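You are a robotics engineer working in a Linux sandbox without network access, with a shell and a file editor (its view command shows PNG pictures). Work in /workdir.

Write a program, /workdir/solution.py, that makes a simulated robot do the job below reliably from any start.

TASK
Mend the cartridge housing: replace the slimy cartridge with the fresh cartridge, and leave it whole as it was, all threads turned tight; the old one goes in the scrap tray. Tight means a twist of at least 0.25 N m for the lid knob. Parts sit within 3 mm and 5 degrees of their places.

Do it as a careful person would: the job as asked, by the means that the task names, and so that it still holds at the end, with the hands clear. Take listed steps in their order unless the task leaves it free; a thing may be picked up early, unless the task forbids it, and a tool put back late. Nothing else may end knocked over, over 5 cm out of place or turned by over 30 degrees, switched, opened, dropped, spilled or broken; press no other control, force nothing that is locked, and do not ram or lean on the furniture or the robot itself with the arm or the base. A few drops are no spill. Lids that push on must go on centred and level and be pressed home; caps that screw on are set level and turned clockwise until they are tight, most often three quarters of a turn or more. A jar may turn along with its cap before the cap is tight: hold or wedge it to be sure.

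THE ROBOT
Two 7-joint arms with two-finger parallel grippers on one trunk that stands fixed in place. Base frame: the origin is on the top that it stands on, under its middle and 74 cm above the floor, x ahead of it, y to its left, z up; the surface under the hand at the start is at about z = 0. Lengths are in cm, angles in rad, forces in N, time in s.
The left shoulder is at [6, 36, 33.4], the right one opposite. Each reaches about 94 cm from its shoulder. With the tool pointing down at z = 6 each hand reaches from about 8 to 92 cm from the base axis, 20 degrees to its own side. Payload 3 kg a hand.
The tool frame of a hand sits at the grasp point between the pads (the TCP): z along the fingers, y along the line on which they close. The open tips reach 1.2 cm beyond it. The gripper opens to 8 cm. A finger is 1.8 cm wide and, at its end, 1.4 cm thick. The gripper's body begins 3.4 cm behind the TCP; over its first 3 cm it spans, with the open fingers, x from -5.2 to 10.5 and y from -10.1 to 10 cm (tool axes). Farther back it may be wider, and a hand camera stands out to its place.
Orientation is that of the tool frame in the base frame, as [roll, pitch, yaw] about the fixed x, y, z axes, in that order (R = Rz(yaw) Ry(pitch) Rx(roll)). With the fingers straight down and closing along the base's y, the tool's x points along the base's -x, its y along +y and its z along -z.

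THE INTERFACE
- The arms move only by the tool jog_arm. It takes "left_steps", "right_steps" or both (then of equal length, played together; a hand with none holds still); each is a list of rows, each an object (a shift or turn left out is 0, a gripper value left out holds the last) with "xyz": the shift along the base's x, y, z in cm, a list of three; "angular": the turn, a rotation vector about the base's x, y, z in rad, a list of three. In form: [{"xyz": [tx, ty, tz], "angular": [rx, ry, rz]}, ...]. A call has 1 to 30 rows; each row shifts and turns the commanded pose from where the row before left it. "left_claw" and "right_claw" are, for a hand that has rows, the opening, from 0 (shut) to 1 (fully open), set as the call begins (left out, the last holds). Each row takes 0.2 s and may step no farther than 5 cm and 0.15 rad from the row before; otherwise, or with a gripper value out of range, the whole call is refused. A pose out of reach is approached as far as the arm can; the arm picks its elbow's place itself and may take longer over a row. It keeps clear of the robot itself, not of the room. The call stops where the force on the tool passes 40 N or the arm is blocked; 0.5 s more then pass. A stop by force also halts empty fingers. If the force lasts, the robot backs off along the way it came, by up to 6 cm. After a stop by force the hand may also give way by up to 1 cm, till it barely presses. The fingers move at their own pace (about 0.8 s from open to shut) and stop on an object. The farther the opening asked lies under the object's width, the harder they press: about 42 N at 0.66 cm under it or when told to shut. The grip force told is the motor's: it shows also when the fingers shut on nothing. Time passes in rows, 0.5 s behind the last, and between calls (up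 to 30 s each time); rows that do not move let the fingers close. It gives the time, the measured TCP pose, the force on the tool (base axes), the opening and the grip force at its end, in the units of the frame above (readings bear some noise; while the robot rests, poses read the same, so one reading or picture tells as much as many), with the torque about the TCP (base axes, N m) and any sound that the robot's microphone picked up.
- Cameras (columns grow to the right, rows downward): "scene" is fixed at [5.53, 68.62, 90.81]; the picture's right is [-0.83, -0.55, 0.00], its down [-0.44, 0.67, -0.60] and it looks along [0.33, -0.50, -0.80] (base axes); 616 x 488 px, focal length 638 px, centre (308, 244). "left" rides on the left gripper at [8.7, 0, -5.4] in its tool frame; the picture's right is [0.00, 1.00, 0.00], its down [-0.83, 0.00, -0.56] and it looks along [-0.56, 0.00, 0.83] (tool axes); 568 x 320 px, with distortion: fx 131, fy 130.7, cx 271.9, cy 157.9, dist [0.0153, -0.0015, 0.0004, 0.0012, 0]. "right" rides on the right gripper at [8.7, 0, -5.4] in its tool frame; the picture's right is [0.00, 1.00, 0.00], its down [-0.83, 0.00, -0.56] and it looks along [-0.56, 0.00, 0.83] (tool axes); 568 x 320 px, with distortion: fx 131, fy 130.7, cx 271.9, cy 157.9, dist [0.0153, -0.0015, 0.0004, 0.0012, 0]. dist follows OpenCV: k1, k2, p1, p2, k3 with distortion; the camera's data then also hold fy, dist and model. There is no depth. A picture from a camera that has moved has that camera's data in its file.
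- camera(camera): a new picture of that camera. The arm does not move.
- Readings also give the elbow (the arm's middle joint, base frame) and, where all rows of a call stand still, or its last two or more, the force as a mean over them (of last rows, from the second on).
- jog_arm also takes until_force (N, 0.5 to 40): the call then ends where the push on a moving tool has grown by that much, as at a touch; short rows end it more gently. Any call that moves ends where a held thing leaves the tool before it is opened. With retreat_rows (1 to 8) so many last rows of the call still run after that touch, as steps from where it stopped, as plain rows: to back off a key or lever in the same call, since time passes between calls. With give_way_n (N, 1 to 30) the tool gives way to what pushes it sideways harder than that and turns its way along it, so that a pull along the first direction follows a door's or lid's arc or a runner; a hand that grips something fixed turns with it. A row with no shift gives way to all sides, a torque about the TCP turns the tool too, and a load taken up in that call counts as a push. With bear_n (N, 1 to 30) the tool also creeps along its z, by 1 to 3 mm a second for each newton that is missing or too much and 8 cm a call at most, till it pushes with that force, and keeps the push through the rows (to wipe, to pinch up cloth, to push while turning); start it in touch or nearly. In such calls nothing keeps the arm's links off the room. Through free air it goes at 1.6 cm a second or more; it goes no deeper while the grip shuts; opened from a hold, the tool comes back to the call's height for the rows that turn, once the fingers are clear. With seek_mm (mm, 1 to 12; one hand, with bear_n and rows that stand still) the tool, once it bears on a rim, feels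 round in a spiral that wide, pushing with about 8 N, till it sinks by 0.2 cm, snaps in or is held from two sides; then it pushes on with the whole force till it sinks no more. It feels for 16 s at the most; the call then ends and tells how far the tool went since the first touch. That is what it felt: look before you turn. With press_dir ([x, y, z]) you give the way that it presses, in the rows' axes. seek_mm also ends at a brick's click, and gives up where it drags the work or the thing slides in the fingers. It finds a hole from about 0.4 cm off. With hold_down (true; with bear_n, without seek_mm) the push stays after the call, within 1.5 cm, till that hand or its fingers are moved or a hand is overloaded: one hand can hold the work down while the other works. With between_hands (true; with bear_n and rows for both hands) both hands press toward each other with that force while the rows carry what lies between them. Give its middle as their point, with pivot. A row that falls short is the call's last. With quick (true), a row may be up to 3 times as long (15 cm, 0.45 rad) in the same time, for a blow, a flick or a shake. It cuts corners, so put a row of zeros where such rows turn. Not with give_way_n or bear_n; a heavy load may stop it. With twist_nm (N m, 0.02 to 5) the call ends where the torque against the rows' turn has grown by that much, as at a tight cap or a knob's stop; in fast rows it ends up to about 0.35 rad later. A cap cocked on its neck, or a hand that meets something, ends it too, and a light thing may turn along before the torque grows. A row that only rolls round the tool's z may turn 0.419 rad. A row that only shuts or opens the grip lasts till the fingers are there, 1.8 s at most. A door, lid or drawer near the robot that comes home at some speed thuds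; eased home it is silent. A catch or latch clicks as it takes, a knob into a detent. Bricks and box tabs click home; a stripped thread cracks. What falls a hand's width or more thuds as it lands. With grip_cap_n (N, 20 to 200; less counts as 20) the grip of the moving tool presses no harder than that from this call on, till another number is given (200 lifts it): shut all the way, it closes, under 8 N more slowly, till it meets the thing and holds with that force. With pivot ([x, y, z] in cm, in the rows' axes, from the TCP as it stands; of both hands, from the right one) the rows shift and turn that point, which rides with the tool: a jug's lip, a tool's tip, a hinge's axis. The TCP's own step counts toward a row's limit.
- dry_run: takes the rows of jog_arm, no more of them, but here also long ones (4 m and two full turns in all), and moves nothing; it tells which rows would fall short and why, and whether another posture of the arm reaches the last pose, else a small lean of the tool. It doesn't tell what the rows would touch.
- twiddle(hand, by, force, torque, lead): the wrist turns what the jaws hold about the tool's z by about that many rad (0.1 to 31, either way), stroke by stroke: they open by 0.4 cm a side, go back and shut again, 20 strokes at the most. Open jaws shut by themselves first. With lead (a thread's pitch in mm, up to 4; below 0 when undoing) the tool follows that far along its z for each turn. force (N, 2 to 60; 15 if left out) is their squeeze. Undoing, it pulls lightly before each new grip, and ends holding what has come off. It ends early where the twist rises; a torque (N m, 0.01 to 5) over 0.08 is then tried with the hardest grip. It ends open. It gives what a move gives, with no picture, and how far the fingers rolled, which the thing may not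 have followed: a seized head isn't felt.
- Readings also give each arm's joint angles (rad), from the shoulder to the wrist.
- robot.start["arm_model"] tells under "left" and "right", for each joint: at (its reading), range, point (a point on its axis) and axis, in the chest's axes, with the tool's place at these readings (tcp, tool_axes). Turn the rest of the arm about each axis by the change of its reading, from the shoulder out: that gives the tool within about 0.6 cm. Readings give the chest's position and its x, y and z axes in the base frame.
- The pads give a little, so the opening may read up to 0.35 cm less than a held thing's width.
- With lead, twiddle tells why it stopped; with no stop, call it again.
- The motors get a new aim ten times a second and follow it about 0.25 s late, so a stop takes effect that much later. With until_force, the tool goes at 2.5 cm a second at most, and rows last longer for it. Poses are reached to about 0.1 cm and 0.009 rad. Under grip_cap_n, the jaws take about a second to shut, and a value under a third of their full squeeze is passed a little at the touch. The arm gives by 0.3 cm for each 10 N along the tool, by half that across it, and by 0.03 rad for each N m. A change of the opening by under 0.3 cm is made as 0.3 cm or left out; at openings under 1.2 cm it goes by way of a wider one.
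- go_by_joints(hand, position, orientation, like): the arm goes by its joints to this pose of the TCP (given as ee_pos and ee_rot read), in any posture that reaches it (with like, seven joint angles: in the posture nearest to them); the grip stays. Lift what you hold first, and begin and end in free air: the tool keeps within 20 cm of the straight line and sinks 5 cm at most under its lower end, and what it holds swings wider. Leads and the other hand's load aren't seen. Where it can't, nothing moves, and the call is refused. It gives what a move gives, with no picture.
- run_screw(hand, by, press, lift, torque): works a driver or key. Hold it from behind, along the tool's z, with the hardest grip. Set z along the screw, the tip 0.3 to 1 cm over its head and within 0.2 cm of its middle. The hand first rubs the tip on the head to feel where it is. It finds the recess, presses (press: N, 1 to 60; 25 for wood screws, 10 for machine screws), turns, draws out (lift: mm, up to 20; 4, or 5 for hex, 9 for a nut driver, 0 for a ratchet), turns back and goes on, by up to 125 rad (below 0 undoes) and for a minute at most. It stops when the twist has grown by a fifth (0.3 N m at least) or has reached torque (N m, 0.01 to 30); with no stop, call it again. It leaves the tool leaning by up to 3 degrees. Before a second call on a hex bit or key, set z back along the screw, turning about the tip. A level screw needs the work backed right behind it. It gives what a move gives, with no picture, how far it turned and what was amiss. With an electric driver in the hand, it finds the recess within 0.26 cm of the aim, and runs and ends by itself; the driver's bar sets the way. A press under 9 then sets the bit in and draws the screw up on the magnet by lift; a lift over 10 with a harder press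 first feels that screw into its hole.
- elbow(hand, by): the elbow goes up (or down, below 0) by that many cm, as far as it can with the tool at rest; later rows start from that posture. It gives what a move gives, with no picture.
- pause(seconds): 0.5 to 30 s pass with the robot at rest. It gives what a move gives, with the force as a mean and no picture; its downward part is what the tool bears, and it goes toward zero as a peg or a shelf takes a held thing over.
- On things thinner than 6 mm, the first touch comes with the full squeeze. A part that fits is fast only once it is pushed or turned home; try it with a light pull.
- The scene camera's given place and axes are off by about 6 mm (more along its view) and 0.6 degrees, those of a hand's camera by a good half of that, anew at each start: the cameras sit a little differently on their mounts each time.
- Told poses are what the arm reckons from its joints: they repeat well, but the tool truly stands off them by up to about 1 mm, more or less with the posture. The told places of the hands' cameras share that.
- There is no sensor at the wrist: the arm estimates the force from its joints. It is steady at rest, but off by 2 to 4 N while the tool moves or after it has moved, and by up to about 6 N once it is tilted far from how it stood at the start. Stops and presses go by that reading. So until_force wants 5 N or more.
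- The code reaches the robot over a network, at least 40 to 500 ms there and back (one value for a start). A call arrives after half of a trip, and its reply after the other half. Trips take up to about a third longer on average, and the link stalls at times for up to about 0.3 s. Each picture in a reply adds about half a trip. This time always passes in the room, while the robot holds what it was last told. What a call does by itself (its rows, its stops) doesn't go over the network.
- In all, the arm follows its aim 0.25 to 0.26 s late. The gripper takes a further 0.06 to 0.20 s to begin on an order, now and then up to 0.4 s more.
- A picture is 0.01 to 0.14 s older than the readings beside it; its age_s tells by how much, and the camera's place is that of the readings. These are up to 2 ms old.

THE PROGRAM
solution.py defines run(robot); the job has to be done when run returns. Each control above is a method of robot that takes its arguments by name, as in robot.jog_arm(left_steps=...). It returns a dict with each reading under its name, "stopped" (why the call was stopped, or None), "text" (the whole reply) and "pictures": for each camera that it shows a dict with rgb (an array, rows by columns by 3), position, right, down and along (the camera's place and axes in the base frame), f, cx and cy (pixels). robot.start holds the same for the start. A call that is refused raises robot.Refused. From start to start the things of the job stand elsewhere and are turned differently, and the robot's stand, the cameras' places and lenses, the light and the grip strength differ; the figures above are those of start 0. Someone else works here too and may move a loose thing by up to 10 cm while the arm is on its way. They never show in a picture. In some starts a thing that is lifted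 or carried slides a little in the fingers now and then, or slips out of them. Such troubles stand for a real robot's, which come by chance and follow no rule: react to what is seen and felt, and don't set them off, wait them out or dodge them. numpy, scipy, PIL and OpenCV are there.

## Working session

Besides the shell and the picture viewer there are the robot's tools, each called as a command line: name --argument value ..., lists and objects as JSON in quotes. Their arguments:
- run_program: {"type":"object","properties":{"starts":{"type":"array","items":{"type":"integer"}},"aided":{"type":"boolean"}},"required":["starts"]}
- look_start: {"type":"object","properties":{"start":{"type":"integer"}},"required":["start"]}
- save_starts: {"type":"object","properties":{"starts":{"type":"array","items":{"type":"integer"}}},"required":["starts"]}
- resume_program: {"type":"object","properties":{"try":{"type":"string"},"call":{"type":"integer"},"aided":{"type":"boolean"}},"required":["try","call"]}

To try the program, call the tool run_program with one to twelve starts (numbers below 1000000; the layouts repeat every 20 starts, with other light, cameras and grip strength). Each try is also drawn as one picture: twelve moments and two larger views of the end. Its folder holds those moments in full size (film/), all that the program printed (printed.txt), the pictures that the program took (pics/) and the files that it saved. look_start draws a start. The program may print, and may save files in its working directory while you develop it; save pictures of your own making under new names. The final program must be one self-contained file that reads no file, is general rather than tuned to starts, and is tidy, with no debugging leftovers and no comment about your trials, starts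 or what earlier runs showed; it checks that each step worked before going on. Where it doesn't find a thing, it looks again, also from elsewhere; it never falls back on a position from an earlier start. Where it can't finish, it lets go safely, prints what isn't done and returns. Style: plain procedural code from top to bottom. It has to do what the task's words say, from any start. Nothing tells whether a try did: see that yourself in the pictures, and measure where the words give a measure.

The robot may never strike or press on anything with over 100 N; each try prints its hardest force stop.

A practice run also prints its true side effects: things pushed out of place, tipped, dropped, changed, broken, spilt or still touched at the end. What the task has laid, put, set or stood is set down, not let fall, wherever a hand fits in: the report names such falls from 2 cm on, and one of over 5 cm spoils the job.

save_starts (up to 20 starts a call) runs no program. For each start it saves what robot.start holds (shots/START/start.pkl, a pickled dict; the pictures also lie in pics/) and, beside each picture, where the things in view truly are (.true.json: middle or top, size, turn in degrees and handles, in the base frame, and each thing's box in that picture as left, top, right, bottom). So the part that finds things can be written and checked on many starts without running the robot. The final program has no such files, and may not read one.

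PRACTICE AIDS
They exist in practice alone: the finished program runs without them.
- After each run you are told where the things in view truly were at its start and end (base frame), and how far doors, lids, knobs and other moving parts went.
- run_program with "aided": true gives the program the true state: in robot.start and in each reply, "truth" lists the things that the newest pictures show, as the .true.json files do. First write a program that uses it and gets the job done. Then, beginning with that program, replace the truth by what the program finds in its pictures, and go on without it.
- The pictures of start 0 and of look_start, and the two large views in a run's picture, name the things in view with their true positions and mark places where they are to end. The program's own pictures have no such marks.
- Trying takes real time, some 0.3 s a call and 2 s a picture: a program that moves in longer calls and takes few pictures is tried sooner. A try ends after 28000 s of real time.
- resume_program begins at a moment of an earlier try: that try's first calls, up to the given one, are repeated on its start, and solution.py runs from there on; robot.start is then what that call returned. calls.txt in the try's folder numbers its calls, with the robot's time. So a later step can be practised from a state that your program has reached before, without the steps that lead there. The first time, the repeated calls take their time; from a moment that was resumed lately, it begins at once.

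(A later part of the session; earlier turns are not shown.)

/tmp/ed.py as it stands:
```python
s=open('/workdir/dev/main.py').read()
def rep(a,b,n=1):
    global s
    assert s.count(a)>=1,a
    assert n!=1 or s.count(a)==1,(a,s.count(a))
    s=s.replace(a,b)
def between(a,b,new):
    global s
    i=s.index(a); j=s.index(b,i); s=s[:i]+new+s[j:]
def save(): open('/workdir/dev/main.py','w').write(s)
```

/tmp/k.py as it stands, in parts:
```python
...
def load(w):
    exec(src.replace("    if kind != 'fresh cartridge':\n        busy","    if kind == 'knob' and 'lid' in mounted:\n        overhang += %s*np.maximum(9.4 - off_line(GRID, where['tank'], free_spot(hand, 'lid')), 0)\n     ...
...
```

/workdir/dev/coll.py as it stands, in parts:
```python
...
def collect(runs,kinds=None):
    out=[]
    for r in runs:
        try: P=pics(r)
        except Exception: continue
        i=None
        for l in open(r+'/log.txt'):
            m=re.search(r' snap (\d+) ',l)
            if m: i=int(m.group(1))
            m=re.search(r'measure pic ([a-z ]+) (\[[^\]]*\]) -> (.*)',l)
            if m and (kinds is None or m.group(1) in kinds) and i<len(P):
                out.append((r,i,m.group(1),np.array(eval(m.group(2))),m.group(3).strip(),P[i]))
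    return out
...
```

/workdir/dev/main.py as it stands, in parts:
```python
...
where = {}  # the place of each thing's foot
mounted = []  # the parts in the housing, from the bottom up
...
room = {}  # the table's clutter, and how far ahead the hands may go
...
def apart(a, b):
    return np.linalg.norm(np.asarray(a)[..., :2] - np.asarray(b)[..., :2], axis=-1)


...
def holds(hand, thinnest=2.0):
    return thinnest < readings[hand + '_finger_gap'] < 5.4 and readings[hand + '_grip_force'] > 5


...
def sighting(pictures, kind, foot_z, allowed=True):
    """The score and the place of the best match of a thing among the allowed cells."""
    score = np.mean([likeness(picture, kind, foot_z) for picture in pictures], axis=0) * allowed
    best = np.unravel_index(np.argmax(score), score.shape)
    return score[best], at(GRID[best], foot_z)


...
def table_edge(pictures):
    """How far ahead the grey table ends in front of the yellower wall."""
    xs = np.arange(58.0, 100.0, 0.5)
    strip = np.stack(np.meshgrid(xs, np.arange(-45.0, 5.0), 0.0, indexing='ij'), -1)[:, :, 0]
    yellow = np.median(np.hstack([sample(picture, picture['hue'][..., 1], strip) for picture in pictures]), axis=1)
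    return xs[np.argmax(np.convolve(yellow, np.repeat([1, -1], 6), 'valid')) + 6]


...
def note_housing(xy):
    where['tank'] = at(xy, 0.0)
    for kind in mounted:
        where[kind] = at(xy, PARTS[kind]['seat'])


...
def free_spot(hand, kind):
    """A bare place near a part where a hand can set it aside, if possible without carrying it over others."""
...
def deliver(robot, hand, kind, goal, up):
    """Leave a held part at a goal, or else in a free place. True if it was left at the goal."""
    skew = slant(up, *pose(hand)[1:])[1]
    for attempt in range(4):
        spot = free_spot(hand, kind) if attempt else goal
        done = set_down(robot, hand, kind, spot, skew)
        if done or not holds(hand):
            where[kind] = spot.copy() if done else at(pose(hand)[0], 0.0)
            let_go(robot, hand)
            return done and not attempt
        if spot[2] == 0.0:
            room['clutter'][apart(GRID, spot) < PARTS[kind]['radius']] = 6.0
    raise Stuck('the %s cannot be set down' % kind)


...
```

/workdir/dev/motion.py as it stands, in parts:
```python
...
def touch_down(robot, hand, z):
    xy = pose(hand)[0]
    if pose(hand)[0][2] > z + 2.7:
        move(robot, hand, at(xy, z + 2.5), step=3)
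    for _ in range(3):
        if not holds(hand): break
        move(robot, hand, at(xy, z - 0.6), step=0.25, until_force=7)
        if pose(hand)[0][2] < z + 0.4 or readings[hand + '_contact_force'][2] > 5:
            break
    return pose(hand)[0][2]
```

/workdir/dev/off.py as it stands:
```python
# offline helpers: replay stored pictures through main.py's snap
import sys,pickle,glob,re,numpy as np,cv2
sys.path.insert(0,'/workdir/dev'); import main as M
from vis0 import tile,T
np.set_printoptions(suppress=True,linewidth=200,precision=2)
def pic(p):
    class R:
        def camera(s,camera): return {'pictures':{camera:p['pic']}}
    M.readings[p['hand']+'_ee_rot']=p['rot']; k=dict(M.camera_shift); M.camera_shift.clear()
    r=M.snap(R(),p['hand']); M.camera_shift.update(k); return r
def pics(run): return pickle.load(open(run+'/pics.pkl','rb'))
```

View /tmp/v.png

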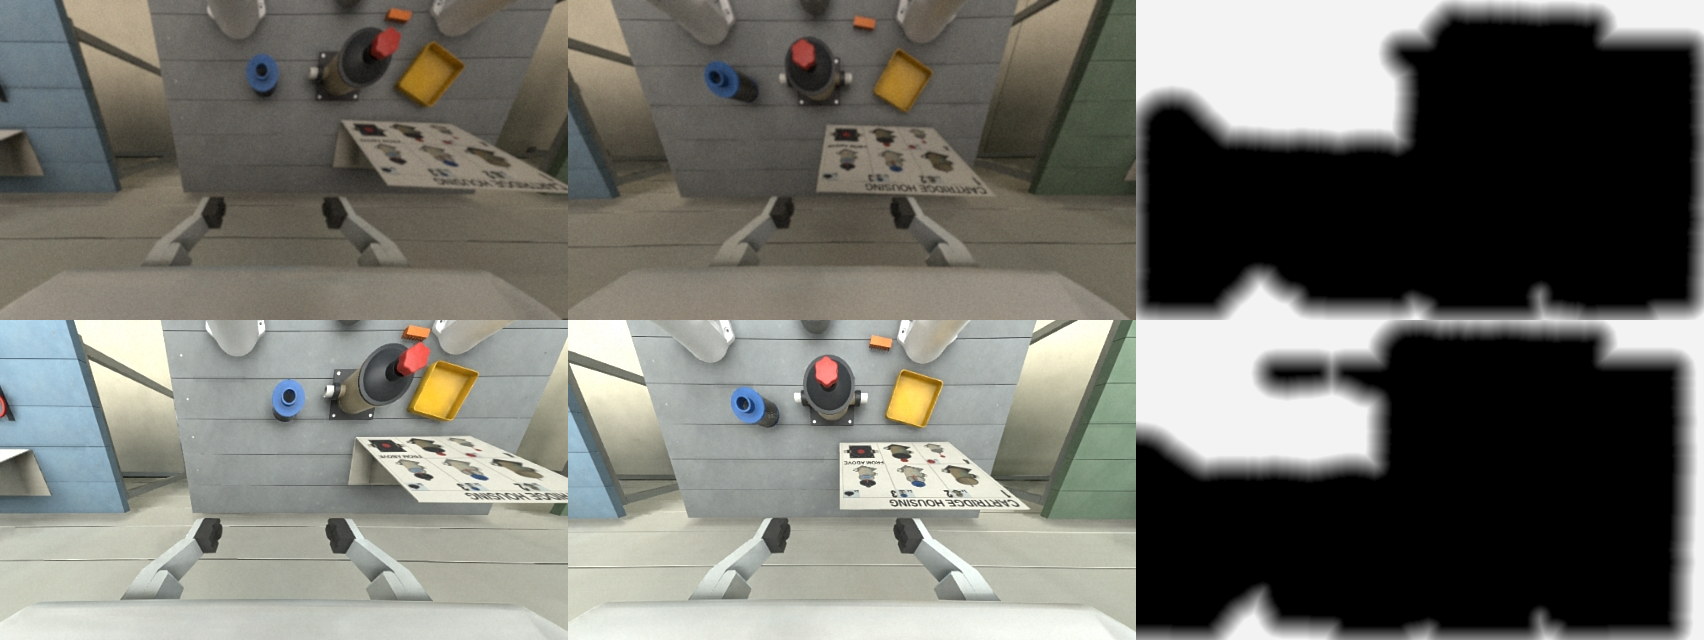

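```bash
cd /workdir; for d in runs/0{38,39,40,41,42,43,44,45,53,55,56}_start*; do [ -f $d/log.txt ] && grep -H -E "blocked" $d/log.txt | cut -c1-260; done | sed 's/runs\///; s/\/log.txt//' | awk '{print substr($0,1,230)}' | head -30; echo; for d in runs/0{38,39,40,41,42,43,44,45,53}_start*; do grep -H -E " move .*-> False" $d/log.txt | grep -v -E "\) 0.25 ->|left the tool|blocked" ; done | sed 's/runs\///; s/\/log.txt//; s/stopped in row.*force on the tool changed.*/TOUCH/' | awk '{print substr($0,1,250)}' > /tmp/f.txt; wc -l /tmp/f.txt; cut -d: -f1 /tmp/f.txt | sort | uniq -c | sort -rn | head -20
```

```text
042_start150: 416.0    move  right (([52.93, -2.66, 17.0],-0.78,0.71),([56.54, -3.24, 17.0],1.05,0.71)) -> False at ([53.48, -2.98, 17.03],0.11,0.71) j56 [-0.059, 1.623] gap 7.98 F [0.9, -0.1, 0.1] stopped in row 13 (right hand): 
045_start218: 456.2    move  right (([53.46, -8.33, 23.0],1.05,0.72),([56.47, -9.82, 17.0],-1.05,0.71)) -> False at ([54.54, -8.45, 20.48],0.10,0.72) j56 [-0.073, 1.688] gap 8.01 F [0.3, -1.6, 0.3] stopped in row 13 (right hand): 
053_start224: 878.4   move  left (([16.3, -5.3, 22.7],-4.40,0.60),([28.0, 62.0, 45.0],0.00,0.00)) -> False at ([22.65, 31.23, 34.71],-2.02,0.27) j56 [-0.557, 1.843] gap 8.0 F [0.7, -0.5, 0.2] stopped in row 28 (left hand): the arm
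053_start225: 552.1     move  left (([29.65, -38.74, 19.95],-1.70,-0.60),([38.34, -34.87, 19.95],-4.06,0.92)) 3.00 -> False at ([29.62, -38.76, 4.84],-1.70,-0.60) j56 [-0.799, 0.22] gap 4.17 F [1.5, 1.0, 1.0] stopped in row 1 (lef
053_start225: 552.1    set_down -> False at ([29.62, -38.76, 4.84],-1.70,-0.60) j56 [-0.799, 0.22] gap 4.17 F [1.5, 1.0, 1.0] stopped in row 1 (left hand): the arm was blocked; the commanded pose is now the measured one 
056_start1003: 508.3     move  right (([56.11, -4.16, 13.02],1.05,0.71)) 1.00 -> False at ([56.34, -3.88, 13.61],1.05,0.70) j56 [0.237, 1.625] gap 7.99 F [0.5, -1.4, 0.3] stopped in row 2 (right hand): the arm was blocked (forearm
056_start1003: 508.3    feel_down  right ([56.11, -4.16, 13.02],1.05,0.71) -> False at ([56.34, -3.88, 13.61],1.05,0.70) j56 [0.237, 1.625] gap 7.99 F [0.5, -1.4, 0.3] stopped in row 2 (right hand): the arm was blocked (forearm on

47 /tmp/f.txt
     33 053_start224
      3 042_start153
      2 053_start225
      2 044_start206
      2 041_start139
      2 039_start121
      1 053_start230
      1 040_start130
      1 038_start110
```

```bash
cd /workdir; grep -v 053_start224 /tmp/f.txt; echo; grep 053_start224 /tmp/f.txt | head -5; grep "left the tool" -l runs/0{38,39,40,41,42,43,44,45,53}_start*/log.txt | wc -l;  ls -d runs/0{38,39,40,41,42,43,44,45,53}_start* | wc -l; grep -h " move .*left the tool" runs/0{38,39,40,41,42,43,44,45,53}_start*/log.txt | wc -l
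```

```text
038_start110: 403.8       move  right (([25.14, -5.05, 19.6],0.53,0.45)) 1.00 -> False at ([25.2, -5.05, 20.47],0.52,0.45) j56 [0.414, 1.23] gap 4.37 F [0.6, 2.5, 0.1] TOUCH
039_start121: 455.6       move  right (([50.8, -15.58, 2.0],0.68,0.40)) 1.00 -> False at ([50.87, -15.56, 4.21],0.68,0.40) j56 [-0.229, 0.913] gap 7.19 F [1.3, 0.0, -2.7] TOUCH
039_start121: 456.8       move  right (([50.8, -15.58, 2.0],0.68,0.40)) 1.00 -> False at ([50.95, -15.61, 4.24],0.68,0.40) j56 [-0.236, 0.913] gap 7.19 F [2.1, 0.2, -1.9] TOUCH
040_start130: 527.9       move  right (([25.02, -4.94, 19.6],0.52,0.45)) 1.00 -> False at ([25.15, -4.87, 20.39],0.52,0.45) j56 [0.283, 1.173] gap 4.35 F [1.0, 1.6, 0.1] TOUCH
041_start139: 568.8       move  right (([37.62, -2.02, 2.0],-0.25,0.80)) 1.00 -> False at ([37.58, -2.03, 6.53],-0.25,0.80) j56 [0.476, 1.089] gap 7.19 F [1.3, 0.5, -0.1] TOUCH
041_start139: 570.8       move  right (([37.62, -2.02, 2.0],-0.25,0.80)) 1.00 -> False at ([37.66, -2.0, 4.04],-0.25,0.79) j56 [0.468, 1.047] gap 7.19 F [0.4, 2.0, 1.0] TOUCH
042_start153: 395.5       move  right (([56.01, -3.02, 5.25],1.05,0.45)) 1.00 -> False at ([56.05, -3.02, 6.08],1.05,0.45) j56 [-0.517, 1.258] gap 7.2 F [0.6, 0.3, 0.2] TOUCH
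042_start153: 396.8       move  right (([56.01, -3.02, 5.25],1.05,0.45)) 1.00 -> False at ([56.06, -3.0, 5.71],1.05,0.45) j56 [-0.518, 1.257] gap 7.2 F [0.9, 0.9, -0.2] TOUCH
042_start153: 397.9       move  right (([56.01, -3.02, 5.25],1.05,0.45)) 1.00 -> False at ([56.09, -3.01, 5.65],1.05,0.45) j56 [-0.518, 1.257] gap 7.2 F [0.7, 1.7, 0.6] TOUCH
044_start206: 371.4       move  right (([17.91, -16.64, 12.15],0.26,0.71)) 1.00 -> False at ([17.9, -16.64, 12.49],0.26,0.71) j56 [0.504, 1.126] gap 7.16 F [-0.9, 1.0, -1.2] TOUCH
044_start206: 372.9       move  right (([17.91, -16.64, 12.15],0.26,0.71)) 1.00 -> False at ([18.01, -16.55, 12.36],0.25,0.70) j56 [0.504, 1.114] gap 7.16 F [-0.5, -0.9, -0.4] TOUCH
053_start225: 510.5       move  right (([29.76, -38.45, 4.75],1.17,0.60)) 1.00 -> False at ([29.75, -38.46, 8.9],1.17,0.60) j56 [-0.724, 0.73] gap 7.17 F [-1.3, 1.2, 1.7] TOUCH
053_start225: 511.7       move  right (([29.76, -38.45, 4.75],1.17,0.60)) 1.00 -> False at ([29.75, -38.47, 8.86],1.17,0.60) j56 [-0.728, 0.73] gap 7.17 F [-1.2, 1.7, 2.9] TOUCH
053_start230: 222.4   move  right (([46.44, -9.51, 22.7],1.57,0.71),([25.67, -2.0, 26.22],1.31,0.71)) -> False at ([26.65, -2.36, 26.12],1.32,0.71) j56 [-0.52, 1.794] gap 7.94 F [2.0, 0.3, 0.1]  

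053_start224: 275.5      move  right (([16.46, -6.31, 1.8],4.31,-0.30)) 1.00 -> False at ([16.56, -6.47, 4.93],4.31,-0.30) j56 [-0.005, 0.506] gap 7.19 F [-0.5, 0.2, 1.9] TOUCH
053_start224: 276.6      move  right (([16.46, -6.31, 1.8],4.31,-0.30)) 1.00 -> False at ([16.56, -6.46, 4.93],4.31,-0.30) j56 [-0.005, 0.506] gap 7.19 F [-0.9, 0.3, 1.4] TOUCH
053_start224: 304.6      move  left (([16.42, -6.41, 1.8],-1.98,-0.15)) 1.00 -> False at ([16.44, -6.49, 5.56],-1.98,-0.15) j56 [-0.276, 0.086] gap 7.21 F [-1.5, 0.4, 1.7] TOUCH
053_start224: 305.7      move  left (([16.42, -6.41, 1.8],-1.98,-0.15)) 1.00 -> False at ([16.48, -6.49, 5.55],-1.98,-0.15) j56 [-0.276, 0.087] gap 7.21 F [-2.4, 0.8, 1.8] TOUCH
053_start224: 387.9      move  right (([16.32, -5.76, 1.8],1.94,0.60)) 1.00 -> False at ([16.33, -5.72, 11.16],1.94,0.60) j56 [-0.454, 1.03] gap 7.19 F [-0.4, 1.4, 3.1] TOUCH
33
97
54
```

```bash
cd /workdir; cat > /tmp/t4.py <<'EOF'
import sys; sys.path.insert(0,'/workdir/dev')
from off import *
import json
seen=set()
for run in sorted(glob.glob('/workdir/runs/04[345]_start*')+glob.glob('/workdir/runs/053_start*')):
    s=int(run.split('start')[1])
    if s%20 in seen: continue
    seen.add(s%20)
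    P=pics(run); st=pickle.load(open(run+'/state.pkl','rb'))
    ps=[pic(P[0]),pic(P[1])]
    M.where.clear(); M.room.clear(); M.room.update(st['room']); M.mounted[:]=['old cartridge','lid','knob']
    M.room.setdefault('ahead',M.table_edge(ps)+2)
    for k,z in (('knob',18.5),('fresh cartridge',0.),('tray',0.)): M.where[k]=M.sighting(ps,k,z)[1]
    M.note_housing(M.where['knob'])
    tall=M.CELL*cv2.distanceTransform((M.room['clutter']<20).astype(np.uint8),cv2.DIST_L2,5)
    out=[]
    for k in ('knob','lid'):
        sp=M.free_spot('right',k); M.where[k]=sp
        i,j=int(sp[0]/M.CELL),int((sp[1]+66)/M.CELL)
        out.append('%s %s d=%.0f tall=%.0f'%(k,sp[:2].round(),M.apart(sp,M.where['tank']),tall[i,j]))
    print(s%20,'tank',M.where['tank'][:2].round(),'fresh',M.where['fresh cartridge'][:2].round(),'ahead',M.room['ahead'],*out,sep=' | ')
EOF
python3 /tmp/t4.py
```

```text
Traceback (most recent call last):
  File "/tmp/t4.py", line 10, in <module>
    ps=[pic(P[0]),pic(P[1])]
            ~^^^
IndexError: list index out of range
```

```bash
cd /workdir; sed -i 's/    if s%20 in seen: continue/    if s%20 in seen or len(pics(run))<20: continue/' /tmp/t4.py; python3 /tmp/t4.py
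```

```text
0 | tank | [35. 10.] | fresh | [ 25. -15.] | ahead | 84.0 | knob [ 39. -12.] d=22 tall=33 | lid [53. -5.] d=23 tall=22
1 | tank | [35.  0.] | fresh | [ 42. -32.] | ahead | 83.5 | knob [ 50. -16.] d=22 tall=16 | lid [ 56. -28.] d=34 tall=21
2 | tank | [35. -0.] | fresh | [ 29. -31.] | ahead | 84.5 | knob [ 43. -21.] d=22 tall=32 | lid [ 55. -12.] d=23 tall=18
3 | tank | [26.  4.] | fresh | [ 29. -20.] | ahead | 73.5 | knob [ 40. -12.] d=22 tall=23 | lid [55. -7.] d=32 tall=17
4 | tank | [30.  4.] | fresh | [ 14. -13.] | ahead | 79.0 | knob [ 38. -16.] d=22 tall=21 | lid [ 54. -14.] d=30 tall=17
5 | tank | [ 26. -10.] | fresh | [ 35. -33.] | ahead | 74.5 | knob [ 44. -23.] d=22 tall=31 | lid [ 52. -10.] d=26 tall=17
6 | tank | [25.  4.] | fresh | [ 17. -17.] | ahead | 73.5 | knob [ 37. -14.] d=22 tall=32 | lid [47. -2.] d=23 tall=18
7 | tank | [35. -5.] | fresh | [ 33. -27.] | ahead | 84.5 | knob [ 46. -24.] d=22 tall=30 | lid [ 56. -14.] d=22 tall=17
8 | tank | [30.  5.] | fresh | [ 18. -21.] | ahead | 79.0 | knob [ 38. -16.] d=22 tall=39 | lid [50. -6.] d=23 tall=31
9 | tank | [ 26. -10.] | fresh | [ 25. -37.] | ahead | 74.0 | knob [ 42. -24.] d=22 tall=28 | lid [ 52. -13.] d=27 tall=17
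10 | tank | [25. -5.] | fresh | [ 38. -24.] | ahead | 73.5 | knob [ 46. -13.] d=23 tall=28 | lid [51. -0.] d=26 tall=16
11 | tank | [25. -0.] | fresh | [ 26. -28.] | ahead | 73.0 | knob [ 39. -17.] d=22 tall=23 | lid [ 54. -12.] d=31 tall=17
12 | tank | [30. -5.] | fresh | [ 13. -21.] | ahead | 78.5 | knob [ 42. -24.] d=22 tall=27 | lid [ 53. -15.] d=25 tall=16
13 | tank | [34.  5.] | fresh | [ 34. -24.] | ahead | 83.5 | knob [ 46. -14.] d=22 tall=38 | lid [56. -2.] d=23 tall=29
14 | tank | [30. -5.] | fresh | [ 19. -27.] | ahead | 79.5 | knob [ 42. -24.] d=22 tall=28 | lid [ 56. -17.] d=28 tall=17
15 | tank | [30. -0.] | fresh | [ 20. -27.] | ahead | 79.0 | knob [ 40. -20.] d=22 tall=31 | lid [52. -9.] d=23 tall=17
16 | tank | [21. -0.] | fresh | [ 25. -24.] | ahead | 69.0 | knob [ 38. -15.] d=22 tall=20 | lid [ 52. -14.] d=34 tall=17
17 | tank | [35.  5.] | fresh | [ 29. -25.] | ahead | 85.0 | knob [ 42. -16.] d=22 tall=29 | lid [56. -9.] d=25 tall=17
18 | tank | [26. -5.] | fresh | [ 24. -28.] | ahead | 73.0 | knob [ 41. -21.] d=22 tall=30 | lid [ 53. -11.] d=28 tall=18
19 | tank | [24.  0.] | fresh | [ 36. -21.] | ahead | 74.0 | knob [ 44. -10.] d=22 tall=13 | lid [ 54. -22.] d=37 tall=21
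```

```bash
cd /workdir; cp dev/main.py dev/main_v10.py; awk 'length>120{print FILENAME": "FNR": "length}' dev/main.py; python3 -m pyflakes dev/main.py 2>&1 | head; python3 - <<'EOF'
import ast,re
src=open('/workdir/dev/main.py').read(); t=ast.parse(src)
names=[n.name for n in t.body if isinstance(n,(ast.FunctionDef,ast.ClassDef))]
for n in t.body:
    if isinstance(n,ast.Assign):
        for x in ast.walk(n.targets[0]):
            if isinstance(x,ast.Name): names.append(x.id)
print([n for n in names if len(re.findall(r'\b%s\b'%n,src))<2])
for f in t.body:
    if isinstance(f,ast.FunctionDef):
        loads={x.id for x in ast.walk(f) if isinstance(x,ast.Name) and isinstance(x.ctx,ast.Load)}
        st={x.id for x in ast.walk(f) if isinstance(x,ast.Name) and isinstance(x.ctx,ast.Store)}|{a.arg for a in f.args.args}
        if st-loads-{'_'}: print(f.name,st-loads-{'_'})
EOF
grep -n -E "open\(|pickle|truth|print\(" dev/main.py; cp dev/main.py solution.py
```

```text
python3.13: No module named pyflakes
['run']
1027:        print('Done: the fresh cartridge is in, the knob is tight and the old cartridge is in the tray.')
1029:        print('Stopped: %s. Not done: %s.' % (trouble, ', '.join(words for words, _, _ in steps)))
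1038:            print('The %s hand is not parked: %s.' % (hand, trouble))
```

run_program --starts '[300,301,302,303,304,305,306,307,308,309,310,311]'

```text
start 300: the program ran to its end; ended at 630 s after 197 calls; force stops 0; side effects: none; picture: runs/057_start300/film.png
truly, at the start (base frame, cm): fresh cartridge middle [24.7, -15.5, 6.3], turned 170.0 degrees; housing lid middle [35.0, 10.0, 15.6], turned -90.0 degrees; lid knob middle [35.0, 10.0, 19.9], turned -90.0 degrees; scrap top [37.7, 37.7, 0.4], turned -98.0 degrees; leaflet middle [60.5, 34.2, 13.3], turned -85.0 degrees; scrap tray middle [37.7, 37.7, 1.5], turned -98.0 degrees
truly, at the end (base frame, cm): housing lid middle [35.0, 9.9, 15.6], turned -94.0 degrees; lid knob middle [35.0, 9.8, 19.9], turned -140.0 degrees; slimy cartridge middle [38.0, 37.6, 6.7], turned -150.0 degrees; scrap top [37.7, 37.7, 0.4], turned -98.0 degrees
Done: the fresh cartridge is in, the knob is tight and the old cartridge is in the tray.

start 301: the program ran to its end; ended at 740 s after 261 calls; force stops 0; side effects: none; picture: runs/057_start301/film.png
truly, at the start (base frame, cm): fresh cartridge middle [42.3, -32.7, 6.3], turned -35.0 degrees; housing lid middle [35.0, 0.0, 15.6], turned -90.0 degrees; lid knob middle [35.0, 0.0, 19.9], turned -90.0 degrees; scrap top [30.9, 29.1, 0.4], turned -72.0 degrees; leaflet middle [59.2, 17.7, 13.3], turned -84.0 degrees
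truly, at the end (base frame, cm): housing lid middle [35.1, -0.1, 15.6], turned -108.0 degrees; lid knob middle [35.0, -0.1, 19.9], turned -175.0 degrees; slimy cartridge middle [31.0, 29.1, 6.7], turned -90.0 degrees; scrap top [30.9, 29.1, 0.4], turned -72.0 degrees
Done: the fresh cartridge is in, the knob is tight and the old cartridge is in the tray.

start 302: the program ran to its end; ended at 709 s after 207 calls; force stops 0; side effects: none; picture: runs/057_start302/film.png
truly, at the start (base frame, cm): fresh cartridge middle [29.5, -30.2, 6.3], turned -85.0 degrees; housing lid middle [35.0, 0.0, 15.6], turned -90.0 degrees; lid knob middle [35.0, 0.0, 19.9], turned -90.0 degrees; scrap top [34.3, 28.6, 0.4], turned -71.0 degrees; leaflet middle [67.5, 23.0, 13.3], turned -84.0 degrees
truly, at the end (base frame, cm): fresh cartridge middle [34.9, -0.3, 8.3], turned -85.0 degrees; housing lid middle [35.0, -0.2, 15.6], turned -90.0 degrees; lid knob middle [34.9, -0.1, 19.9], turned 155.0 degrees; slimy cartridge middle [34.5, 28.5, 6.7], turned -90.0 degrees; scrap top [34.3, 28.6, 0.4], turned -71.0 degrees
Done: the fresh cartridge is in, the knob is tight and the old cartridge is in the tray.

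start 303: the program ran to its end; ended at 633 s after 187 calls; force stops 0; side effects: none; picture: runs/057_start303/film.png
truly, at the start (base frame, cm): fresh cartridge middle [28.9, -19.4, 6.3], turned -129.0 degrees; housing lid middle [25.0, 5.0, 15.6], turned -90.0 degrees; lid knob middle [25.0, 5.0, 19.9], turned -90.0 degrees; scrap top [24.9, 33.4, 0.4], turned -105.0 degrees; leaflet middle [48.6, 28.9, 13.3], turned -90.0 degrees
truly, at the end (base frame, cm): housing lid middle [24.9, 4.9, 15.6], turned -90.0 degrees; slimy cartridge middle [25.0, 33.4, 6.7], turned -135.0 degrees; scrap top [24.9, 33.4, 0.4], turned -105.0 degrees
Done: the fresh cartridge is in, the knob is tight and the old cartridge is in the tray.

start 304: the program ran to its end; ended at 665 s after 189 calls; force stops 0; side effects: none; picture: runs/057_start304/film.png
truly, at the start (base frame, cm): fresh cartridge middle [13.4, -12.9, 6.3], turned 24.0 degrees; housing lid middle [30.0, 5.0, 15.6], turned -90.0 degrees; lid knob middle [30.0, 5.0, 19.9], turned -90.0 degrees; scrap top [29.7, 32.2, 0.4], turned -66.0 degrees; leaflet middle [53.7, 21.5, 13.3], turned -96.0 degrees; housing tank middle [30.0, 5.0, 9.9], turned -90.0 degrees; scrap tray middle [29.7, 32.2, 1.5], turned -66.0 degrees
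truly, at the end (base frame, cm): fresh cartridge middle [30.0, 4.9, 8.3], turned 54.0 degrees; housing lid middle [30.1, 5.0, 15.6], turned -89.0 degrees; lid knob middle [30.0, 4.9, 19.9], turned -134.0 degrees; slimy cartridge middle [29.9, 32.1, 6.7], turned -105.0 degrees; scrap top [29.7, 32.2, 0.4], turned -66.0 degrees
Done: the fresh cartridge is in, the knob is tight and the old cartridge is in the tray.

start 305: the program ran to its end; ended at 628 s after 192 calls; force stops 0; side effects: none; picture: runs/057_start305/film.png
truly, at the start (base frame, cm): fresh cartridge middle [34.5, -32.9, 6.3], turned -110.0 degrees; housing lid middle [25.0, -10.0, 15.6], turned -90.0 degrees; lid knob middle [25.0, -10.0, 19.9], turned -90.0 degrees; scrap top [25.0, 19.9, 0.4], turned -92.0 degrees; leaflet middle [52.4, 25.3, 13.3], turned -101.0 degrees
truly, at the end (base frame, cm): housing lid middle [25.0, -10.2, 15.6], turned -92.0 degrees; lid knob middle [24.9, -10.1, 19.9], turned -139.0 degrees; slimy cartridge middle [25.2, 19.8, 6.7], turned -105.0 degrees; scrap top [25.0, 19.9, 0.4], turned -92.0 degrees
Done: the fresh cartridge is in, the knob is tight and the old cartridge is in the tray.

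start 306: the program ran to its end; ended at 663 s after 193 calls; force stops 0; side effects: none; picture: runs/057_start306/film.png
truly, at the start (base frame, cm): fresh cartridge middle [17.5, -16.7, 6.3], turned -44.0 degrees; housing lid middle [25.0, 5.0, 15.6], turned -90.0 degrees; lid knob middle [25.0, 5.0, 19.9], turned -90.0 degrees; scrap top [34.0, 32.1, 0.4], turned -103.0 degrees; leaflet middle [56.5, 34.3, 13.3], turned -88.0 degrees
truly, at the end (base frame, cm): housing lid middle [25.0, 4.8, 15.6], turned -90.0 degrees; lid knob middle [24.9, 4.9, 19.9], turned -64.0 degrees; slimy cartridge middle [34.2, 32.1, 6.7], turned -150.0 degrees; scrap top [34.0, 32.1, 0.4], turned -103.0 degrees
Done: the fresh cartridge is in, the knob is tight and the old cartridge is in the tray.

start 307: the program ran to its end; ended at 648 s after 186 calls; force stops 0; side effects: none; picture: runs/057_start307/film.png
truly, at the start (base frame, cm): fresh cartridge middle [33.3, -26.4, 6.3], turned -5.0 degrees; housing lid middle [35.0, -5.0, 15.6], turned -90.0 degrees; lid knob middle [35.0, -5.0, 19.9], turned -90.0 degrees; scrap top [30.5, 22.1, 0.4], turned -82.0 degrees; leaflet middle [65.6, 21.1, 13.3], turned -96.0 degrees
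truly, at the end (base frame, cm): fresh cartridge middle [35.0, -5.0, 8.3], turned -6.0 degrees; housing lid middle [34.9, -4.9, 15.6], turned -90.0 degrees; lid knob middle [35.0, -5.0, 19.9], turned -144.0 degrees; slimy cartridge middle [30.6, 22.1, 6.7], turned -90.0 degrees; scrap top [30.5, 22.1, 0.4], turned -82.0 degrees
Done: the fresh cartridge is in, the knob is tight and the old cartridge is in the tray.

start 308: the program ran to its end; ended at 640 s after 191 calls; force stops 0; side effects: none; picture: runs/057_start308/film.png
truly, at the start (base frame, cm): fresh cartridge middle [17.7, -20.6, 6.3], turned -121.0 degrees; housing lid middle [30.0, 5.0, 15.6], turned -90.0 degrees; lid knob middle [30.0, 5.0, 19.9], turned -90.0 degrees; scrap top [26.0, 32.4, 0.4], turned -92.0 degrees; leaflet middle [49.8, 42.6, 13.3], turned -94.0 degrees
truly, at the end (base frame, cm): housing lid middle [30.0, 4.9, 15.6], turned -93.0 degrees; lid knob middle [30.0, 4.9, 19.9], turned -132.0 degrees; slimy cartridge middle [26.1, 32.4, 6.7], turned -120.0 degrees; scrap top [26.0, 32.4, 0.4], turned -92.0 degrees
Done: the fresh cartridge is in, the knob is tight and the old cartridge is in the tray.

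start 309: the program ran to its end; ended at 659 s after 212 calls; force stops 0; side effects: none; picture: runs/057_start309/film.png
truly, at the start (base frame, cm): fresh cartridge middle [24.5, -37.9, 6.3], turned 1.0 degrees; housing lid middle [25.0, -10.0, 15.6], turned -90.0 degrees; lid knob middle [25.0, -10.0, 19.9], turned -90.0 degrees; scrap top [20.0, 11.5, 0.4], turned -95.0 degrees
truly, at the end (base frame, cm): housing lid middle [25.1, -10.0, 15.6], turned -89.0 degrees; lid knob middle [25.0, -10.0, 19.9], turned 176.0 degrees; slimy cartridge middle [20.0, 11.4, 6.7], turned -90.0 degrees; scrap top [20.0, 11.5, 0.4], turned -95.0 degrees
Done: the fresh cartridge is in, the knob is tight and the old cartridge is in the tray.

start 310: the program ran to its end; ended at 764 s after 226 calls; force stops 0; side effects: none; picture: runs/057_start310/film.png
truly, at the start (base frame, cm): fresh cartridge middle [38.6, -23.7, 6.3], turned 85.0 degrees; housing lid middle [25.0, -5.0, 15.6], turned -90.0 degrees; lid knob middle [25.0, -5.0, 19.9], turned -90.0 degrees; scrap top [24.7, 22.2, 0.4], turned -112.0 degrees; leaflet middle [47.9, 34.0, 13.3], turned -89.0 degrees
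truly, at the end (base frame, cm): housing lid middle [25.0, -5.0, 15.6], turned -88.0 degrees; lid knob middle [25.0, -5.1, 19.9], turned -128.0 degrees; slimy cartridge middle [24.8, 22.1, 6.7], turned -90.0 degrees
Done: the fresh cartridge is in, the knob is tight and the old cartridge is in the tray.

start 311: the program ran to its end; ended at 671 s after 191 calls; force stops 0; side effects: none; picture: runs/057_start311/film.png
truly, at the start (base frame, cm): fresh cartridge middle [26.9, -27.2, 6.3], turned 101.0 degrees; housing lid middle [25.0, 0.0, 15.6], turned -90.0 degrees; lid knob middle [25.0, 0.0, 19.9], turned -90.0 degrees; scrap top [25.6, 30.0, 0.4], turned -119.0 degrees; leaflet middle [50.4, 23.3, 13.3], turned -92.0 degrees
truly, at the end (base frame, cm): housing lid middle [25.1, 0.0, 15.6], turned -91.0 degrees; lid knob middle [25.0, -0.1, 19.9], turned -4.0 degrees; slimy cartridge middle [25.6, 29.9, 6.7], turned -120.0 degrees; scrap top [25.6, 30.0, 0.4], turned -119.0 degrees
Done: the fresh cartridge is in, the knob is tight and the old cartridge is in the tray.
```

View /workdir/runs/057_start303/film.png

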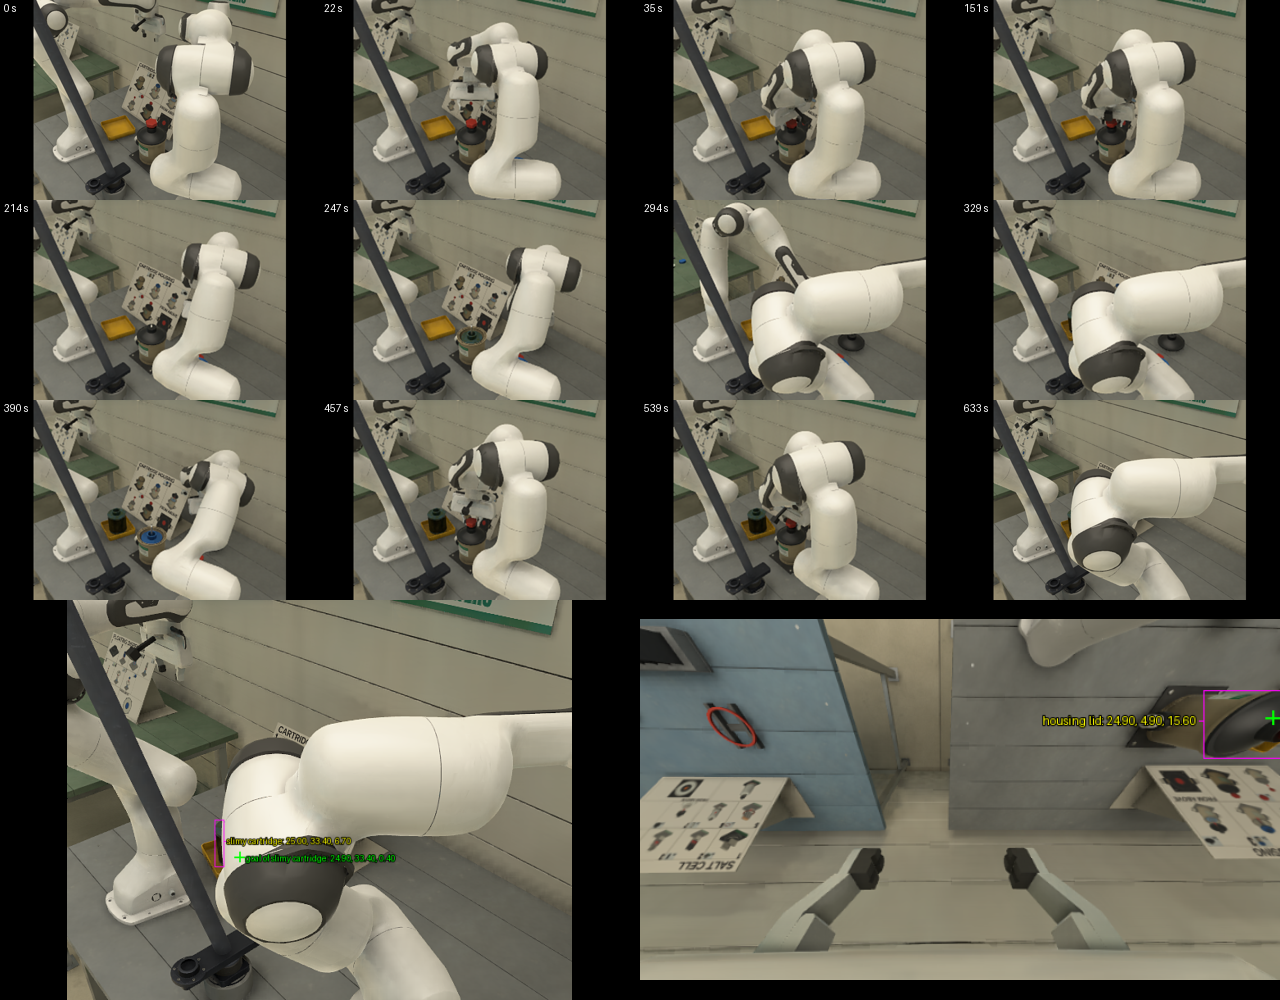

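```bash
cd /workdir; ls runs/057_start303; tail -22 runs/057_start303/calls.txt | cut -c1-260; grep -c "left the tool" runs/057_start*/calls.txt
```

```text
calls.txt
film
film.png
pics
printed.txt
solution.py
166 463.3 s camera
167 463.8 s dry_run
168 465.4 s jog_arm
169 465.5 s camera
170 465.9 s dry_run
171 469.7 s jog_arm
172 472.2 s jog_arm
173 473.4 s jog_arm
174 474.6 s jog_arm
175 506.3 s twiddle
176 507.5 s jog_arm
177 539.0 s twiddle
178 540.2 s jog_arm
179 570.8 s twiddle
180 572.0 s jog_arm
181 608.6 s twiddle
182 621.6 s twiddle
183 623.4 s jog_arm
184 623.8 s dry_run
185 627.0 s jog_arm
186 627.2 s camera
187 633.1 s jog_arm
runs/057_start300/calls.txt:0
runs/057_start301/calls.txt:0
runs/057_start302/calls.txt:0
runs/057_start303/calls.txt:0
runs/057_start304/calls.txt:0
runs/057_start305/calls.txt:0
runs/057_start306/calls.txt:0
runs/057_start307/calls.txt:0
runs/057_start308/calls.txt:0
runs/057_start309/calls.txt:0
runs/057_start310/calls.txt:0
runs/057_start311/calls.txt:0
```

```bash
cd /workdir; ls runs/057_start303/pics | tail -5; cat > /tmp/last.py <<'EOF'
import sys,glob,cv2,numpy as np
ims=[]
for d in sorted(glob.glob('/workdir/runs/%s_start*'%sys.argv[1])):
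    f=sorted(glob.glob(d+'/pics/*_right.png'))[-1]
    im=cv2.resize(cv2.imread(f)[50:220,170:380],None,fx=1.5,fy=1.5,interpolation=cv2.INTER_CUBIC)
    cv2.putText(im,d.split('start')[1],(5,18),0,0.6,(0,255,255),2); ims.append(im)
while len(ims)%4: ims.append(0*ims[0])
cv2.imwrite('/tmp/v.png',np.vstack([np.hstack(ims[i:i+4]) for i in range(0,len(ims),4)]))
EOF
python3 /tmp/last.py 057
```

```text
190_right.png
193_right.json
193_right.png
214_right.json
214_right.png
```

View /tmp/v.png

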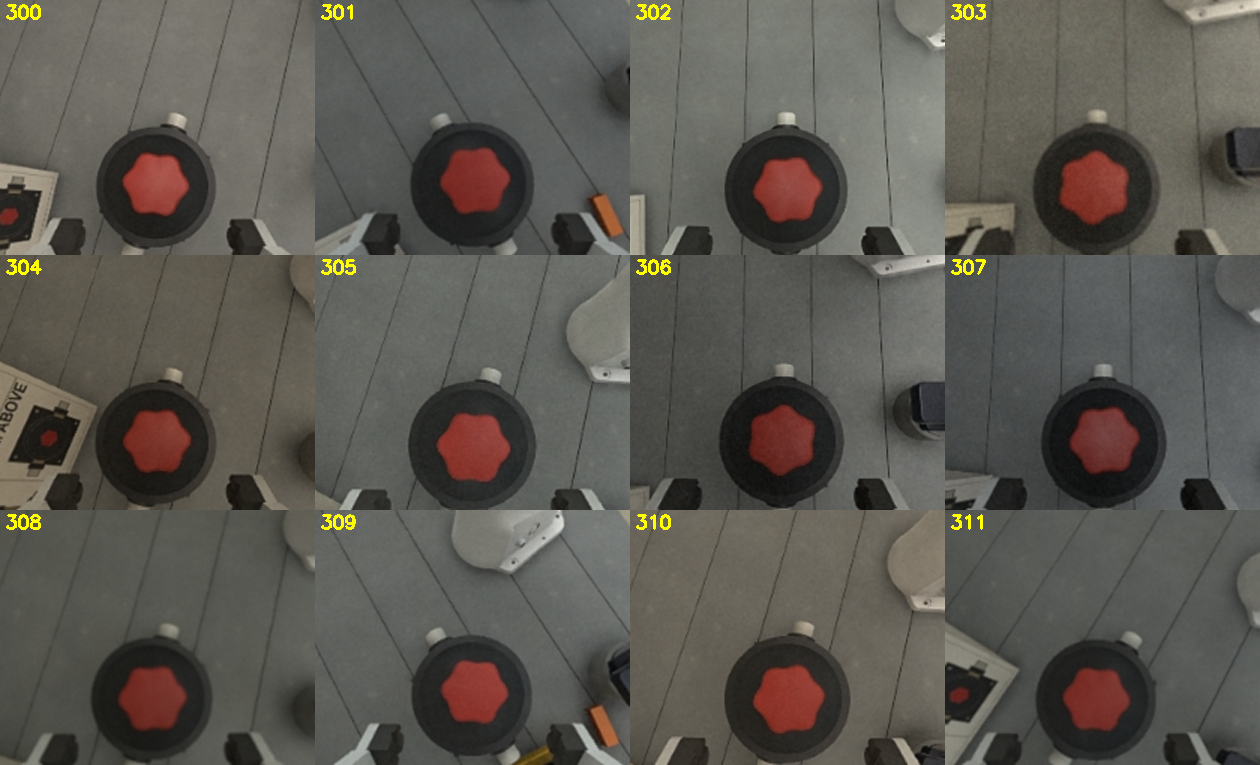

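```bash
cd /workdir; cat > /tmp/e2.py <<'EOF'
exec(open('/tmp/ed.py').read())
rep('''        if done or not holds(hand):
            where[kind] = spot.copy()''','''        if not holds(hand):
            print('The %s slipped out of the fingers and has to be found again.' % kind)
        if done or not holds(hand):
            where[kind] = spot.copy()''')
save()
EOF
python3 /tmp/e2.py; cp dev/main.py dev/main_v11.py; cp dev/main.py solution.py; python3 -c "import ast;ast.parse(open('/workdir/solution.py').read())"
```

```text
(no output)
```

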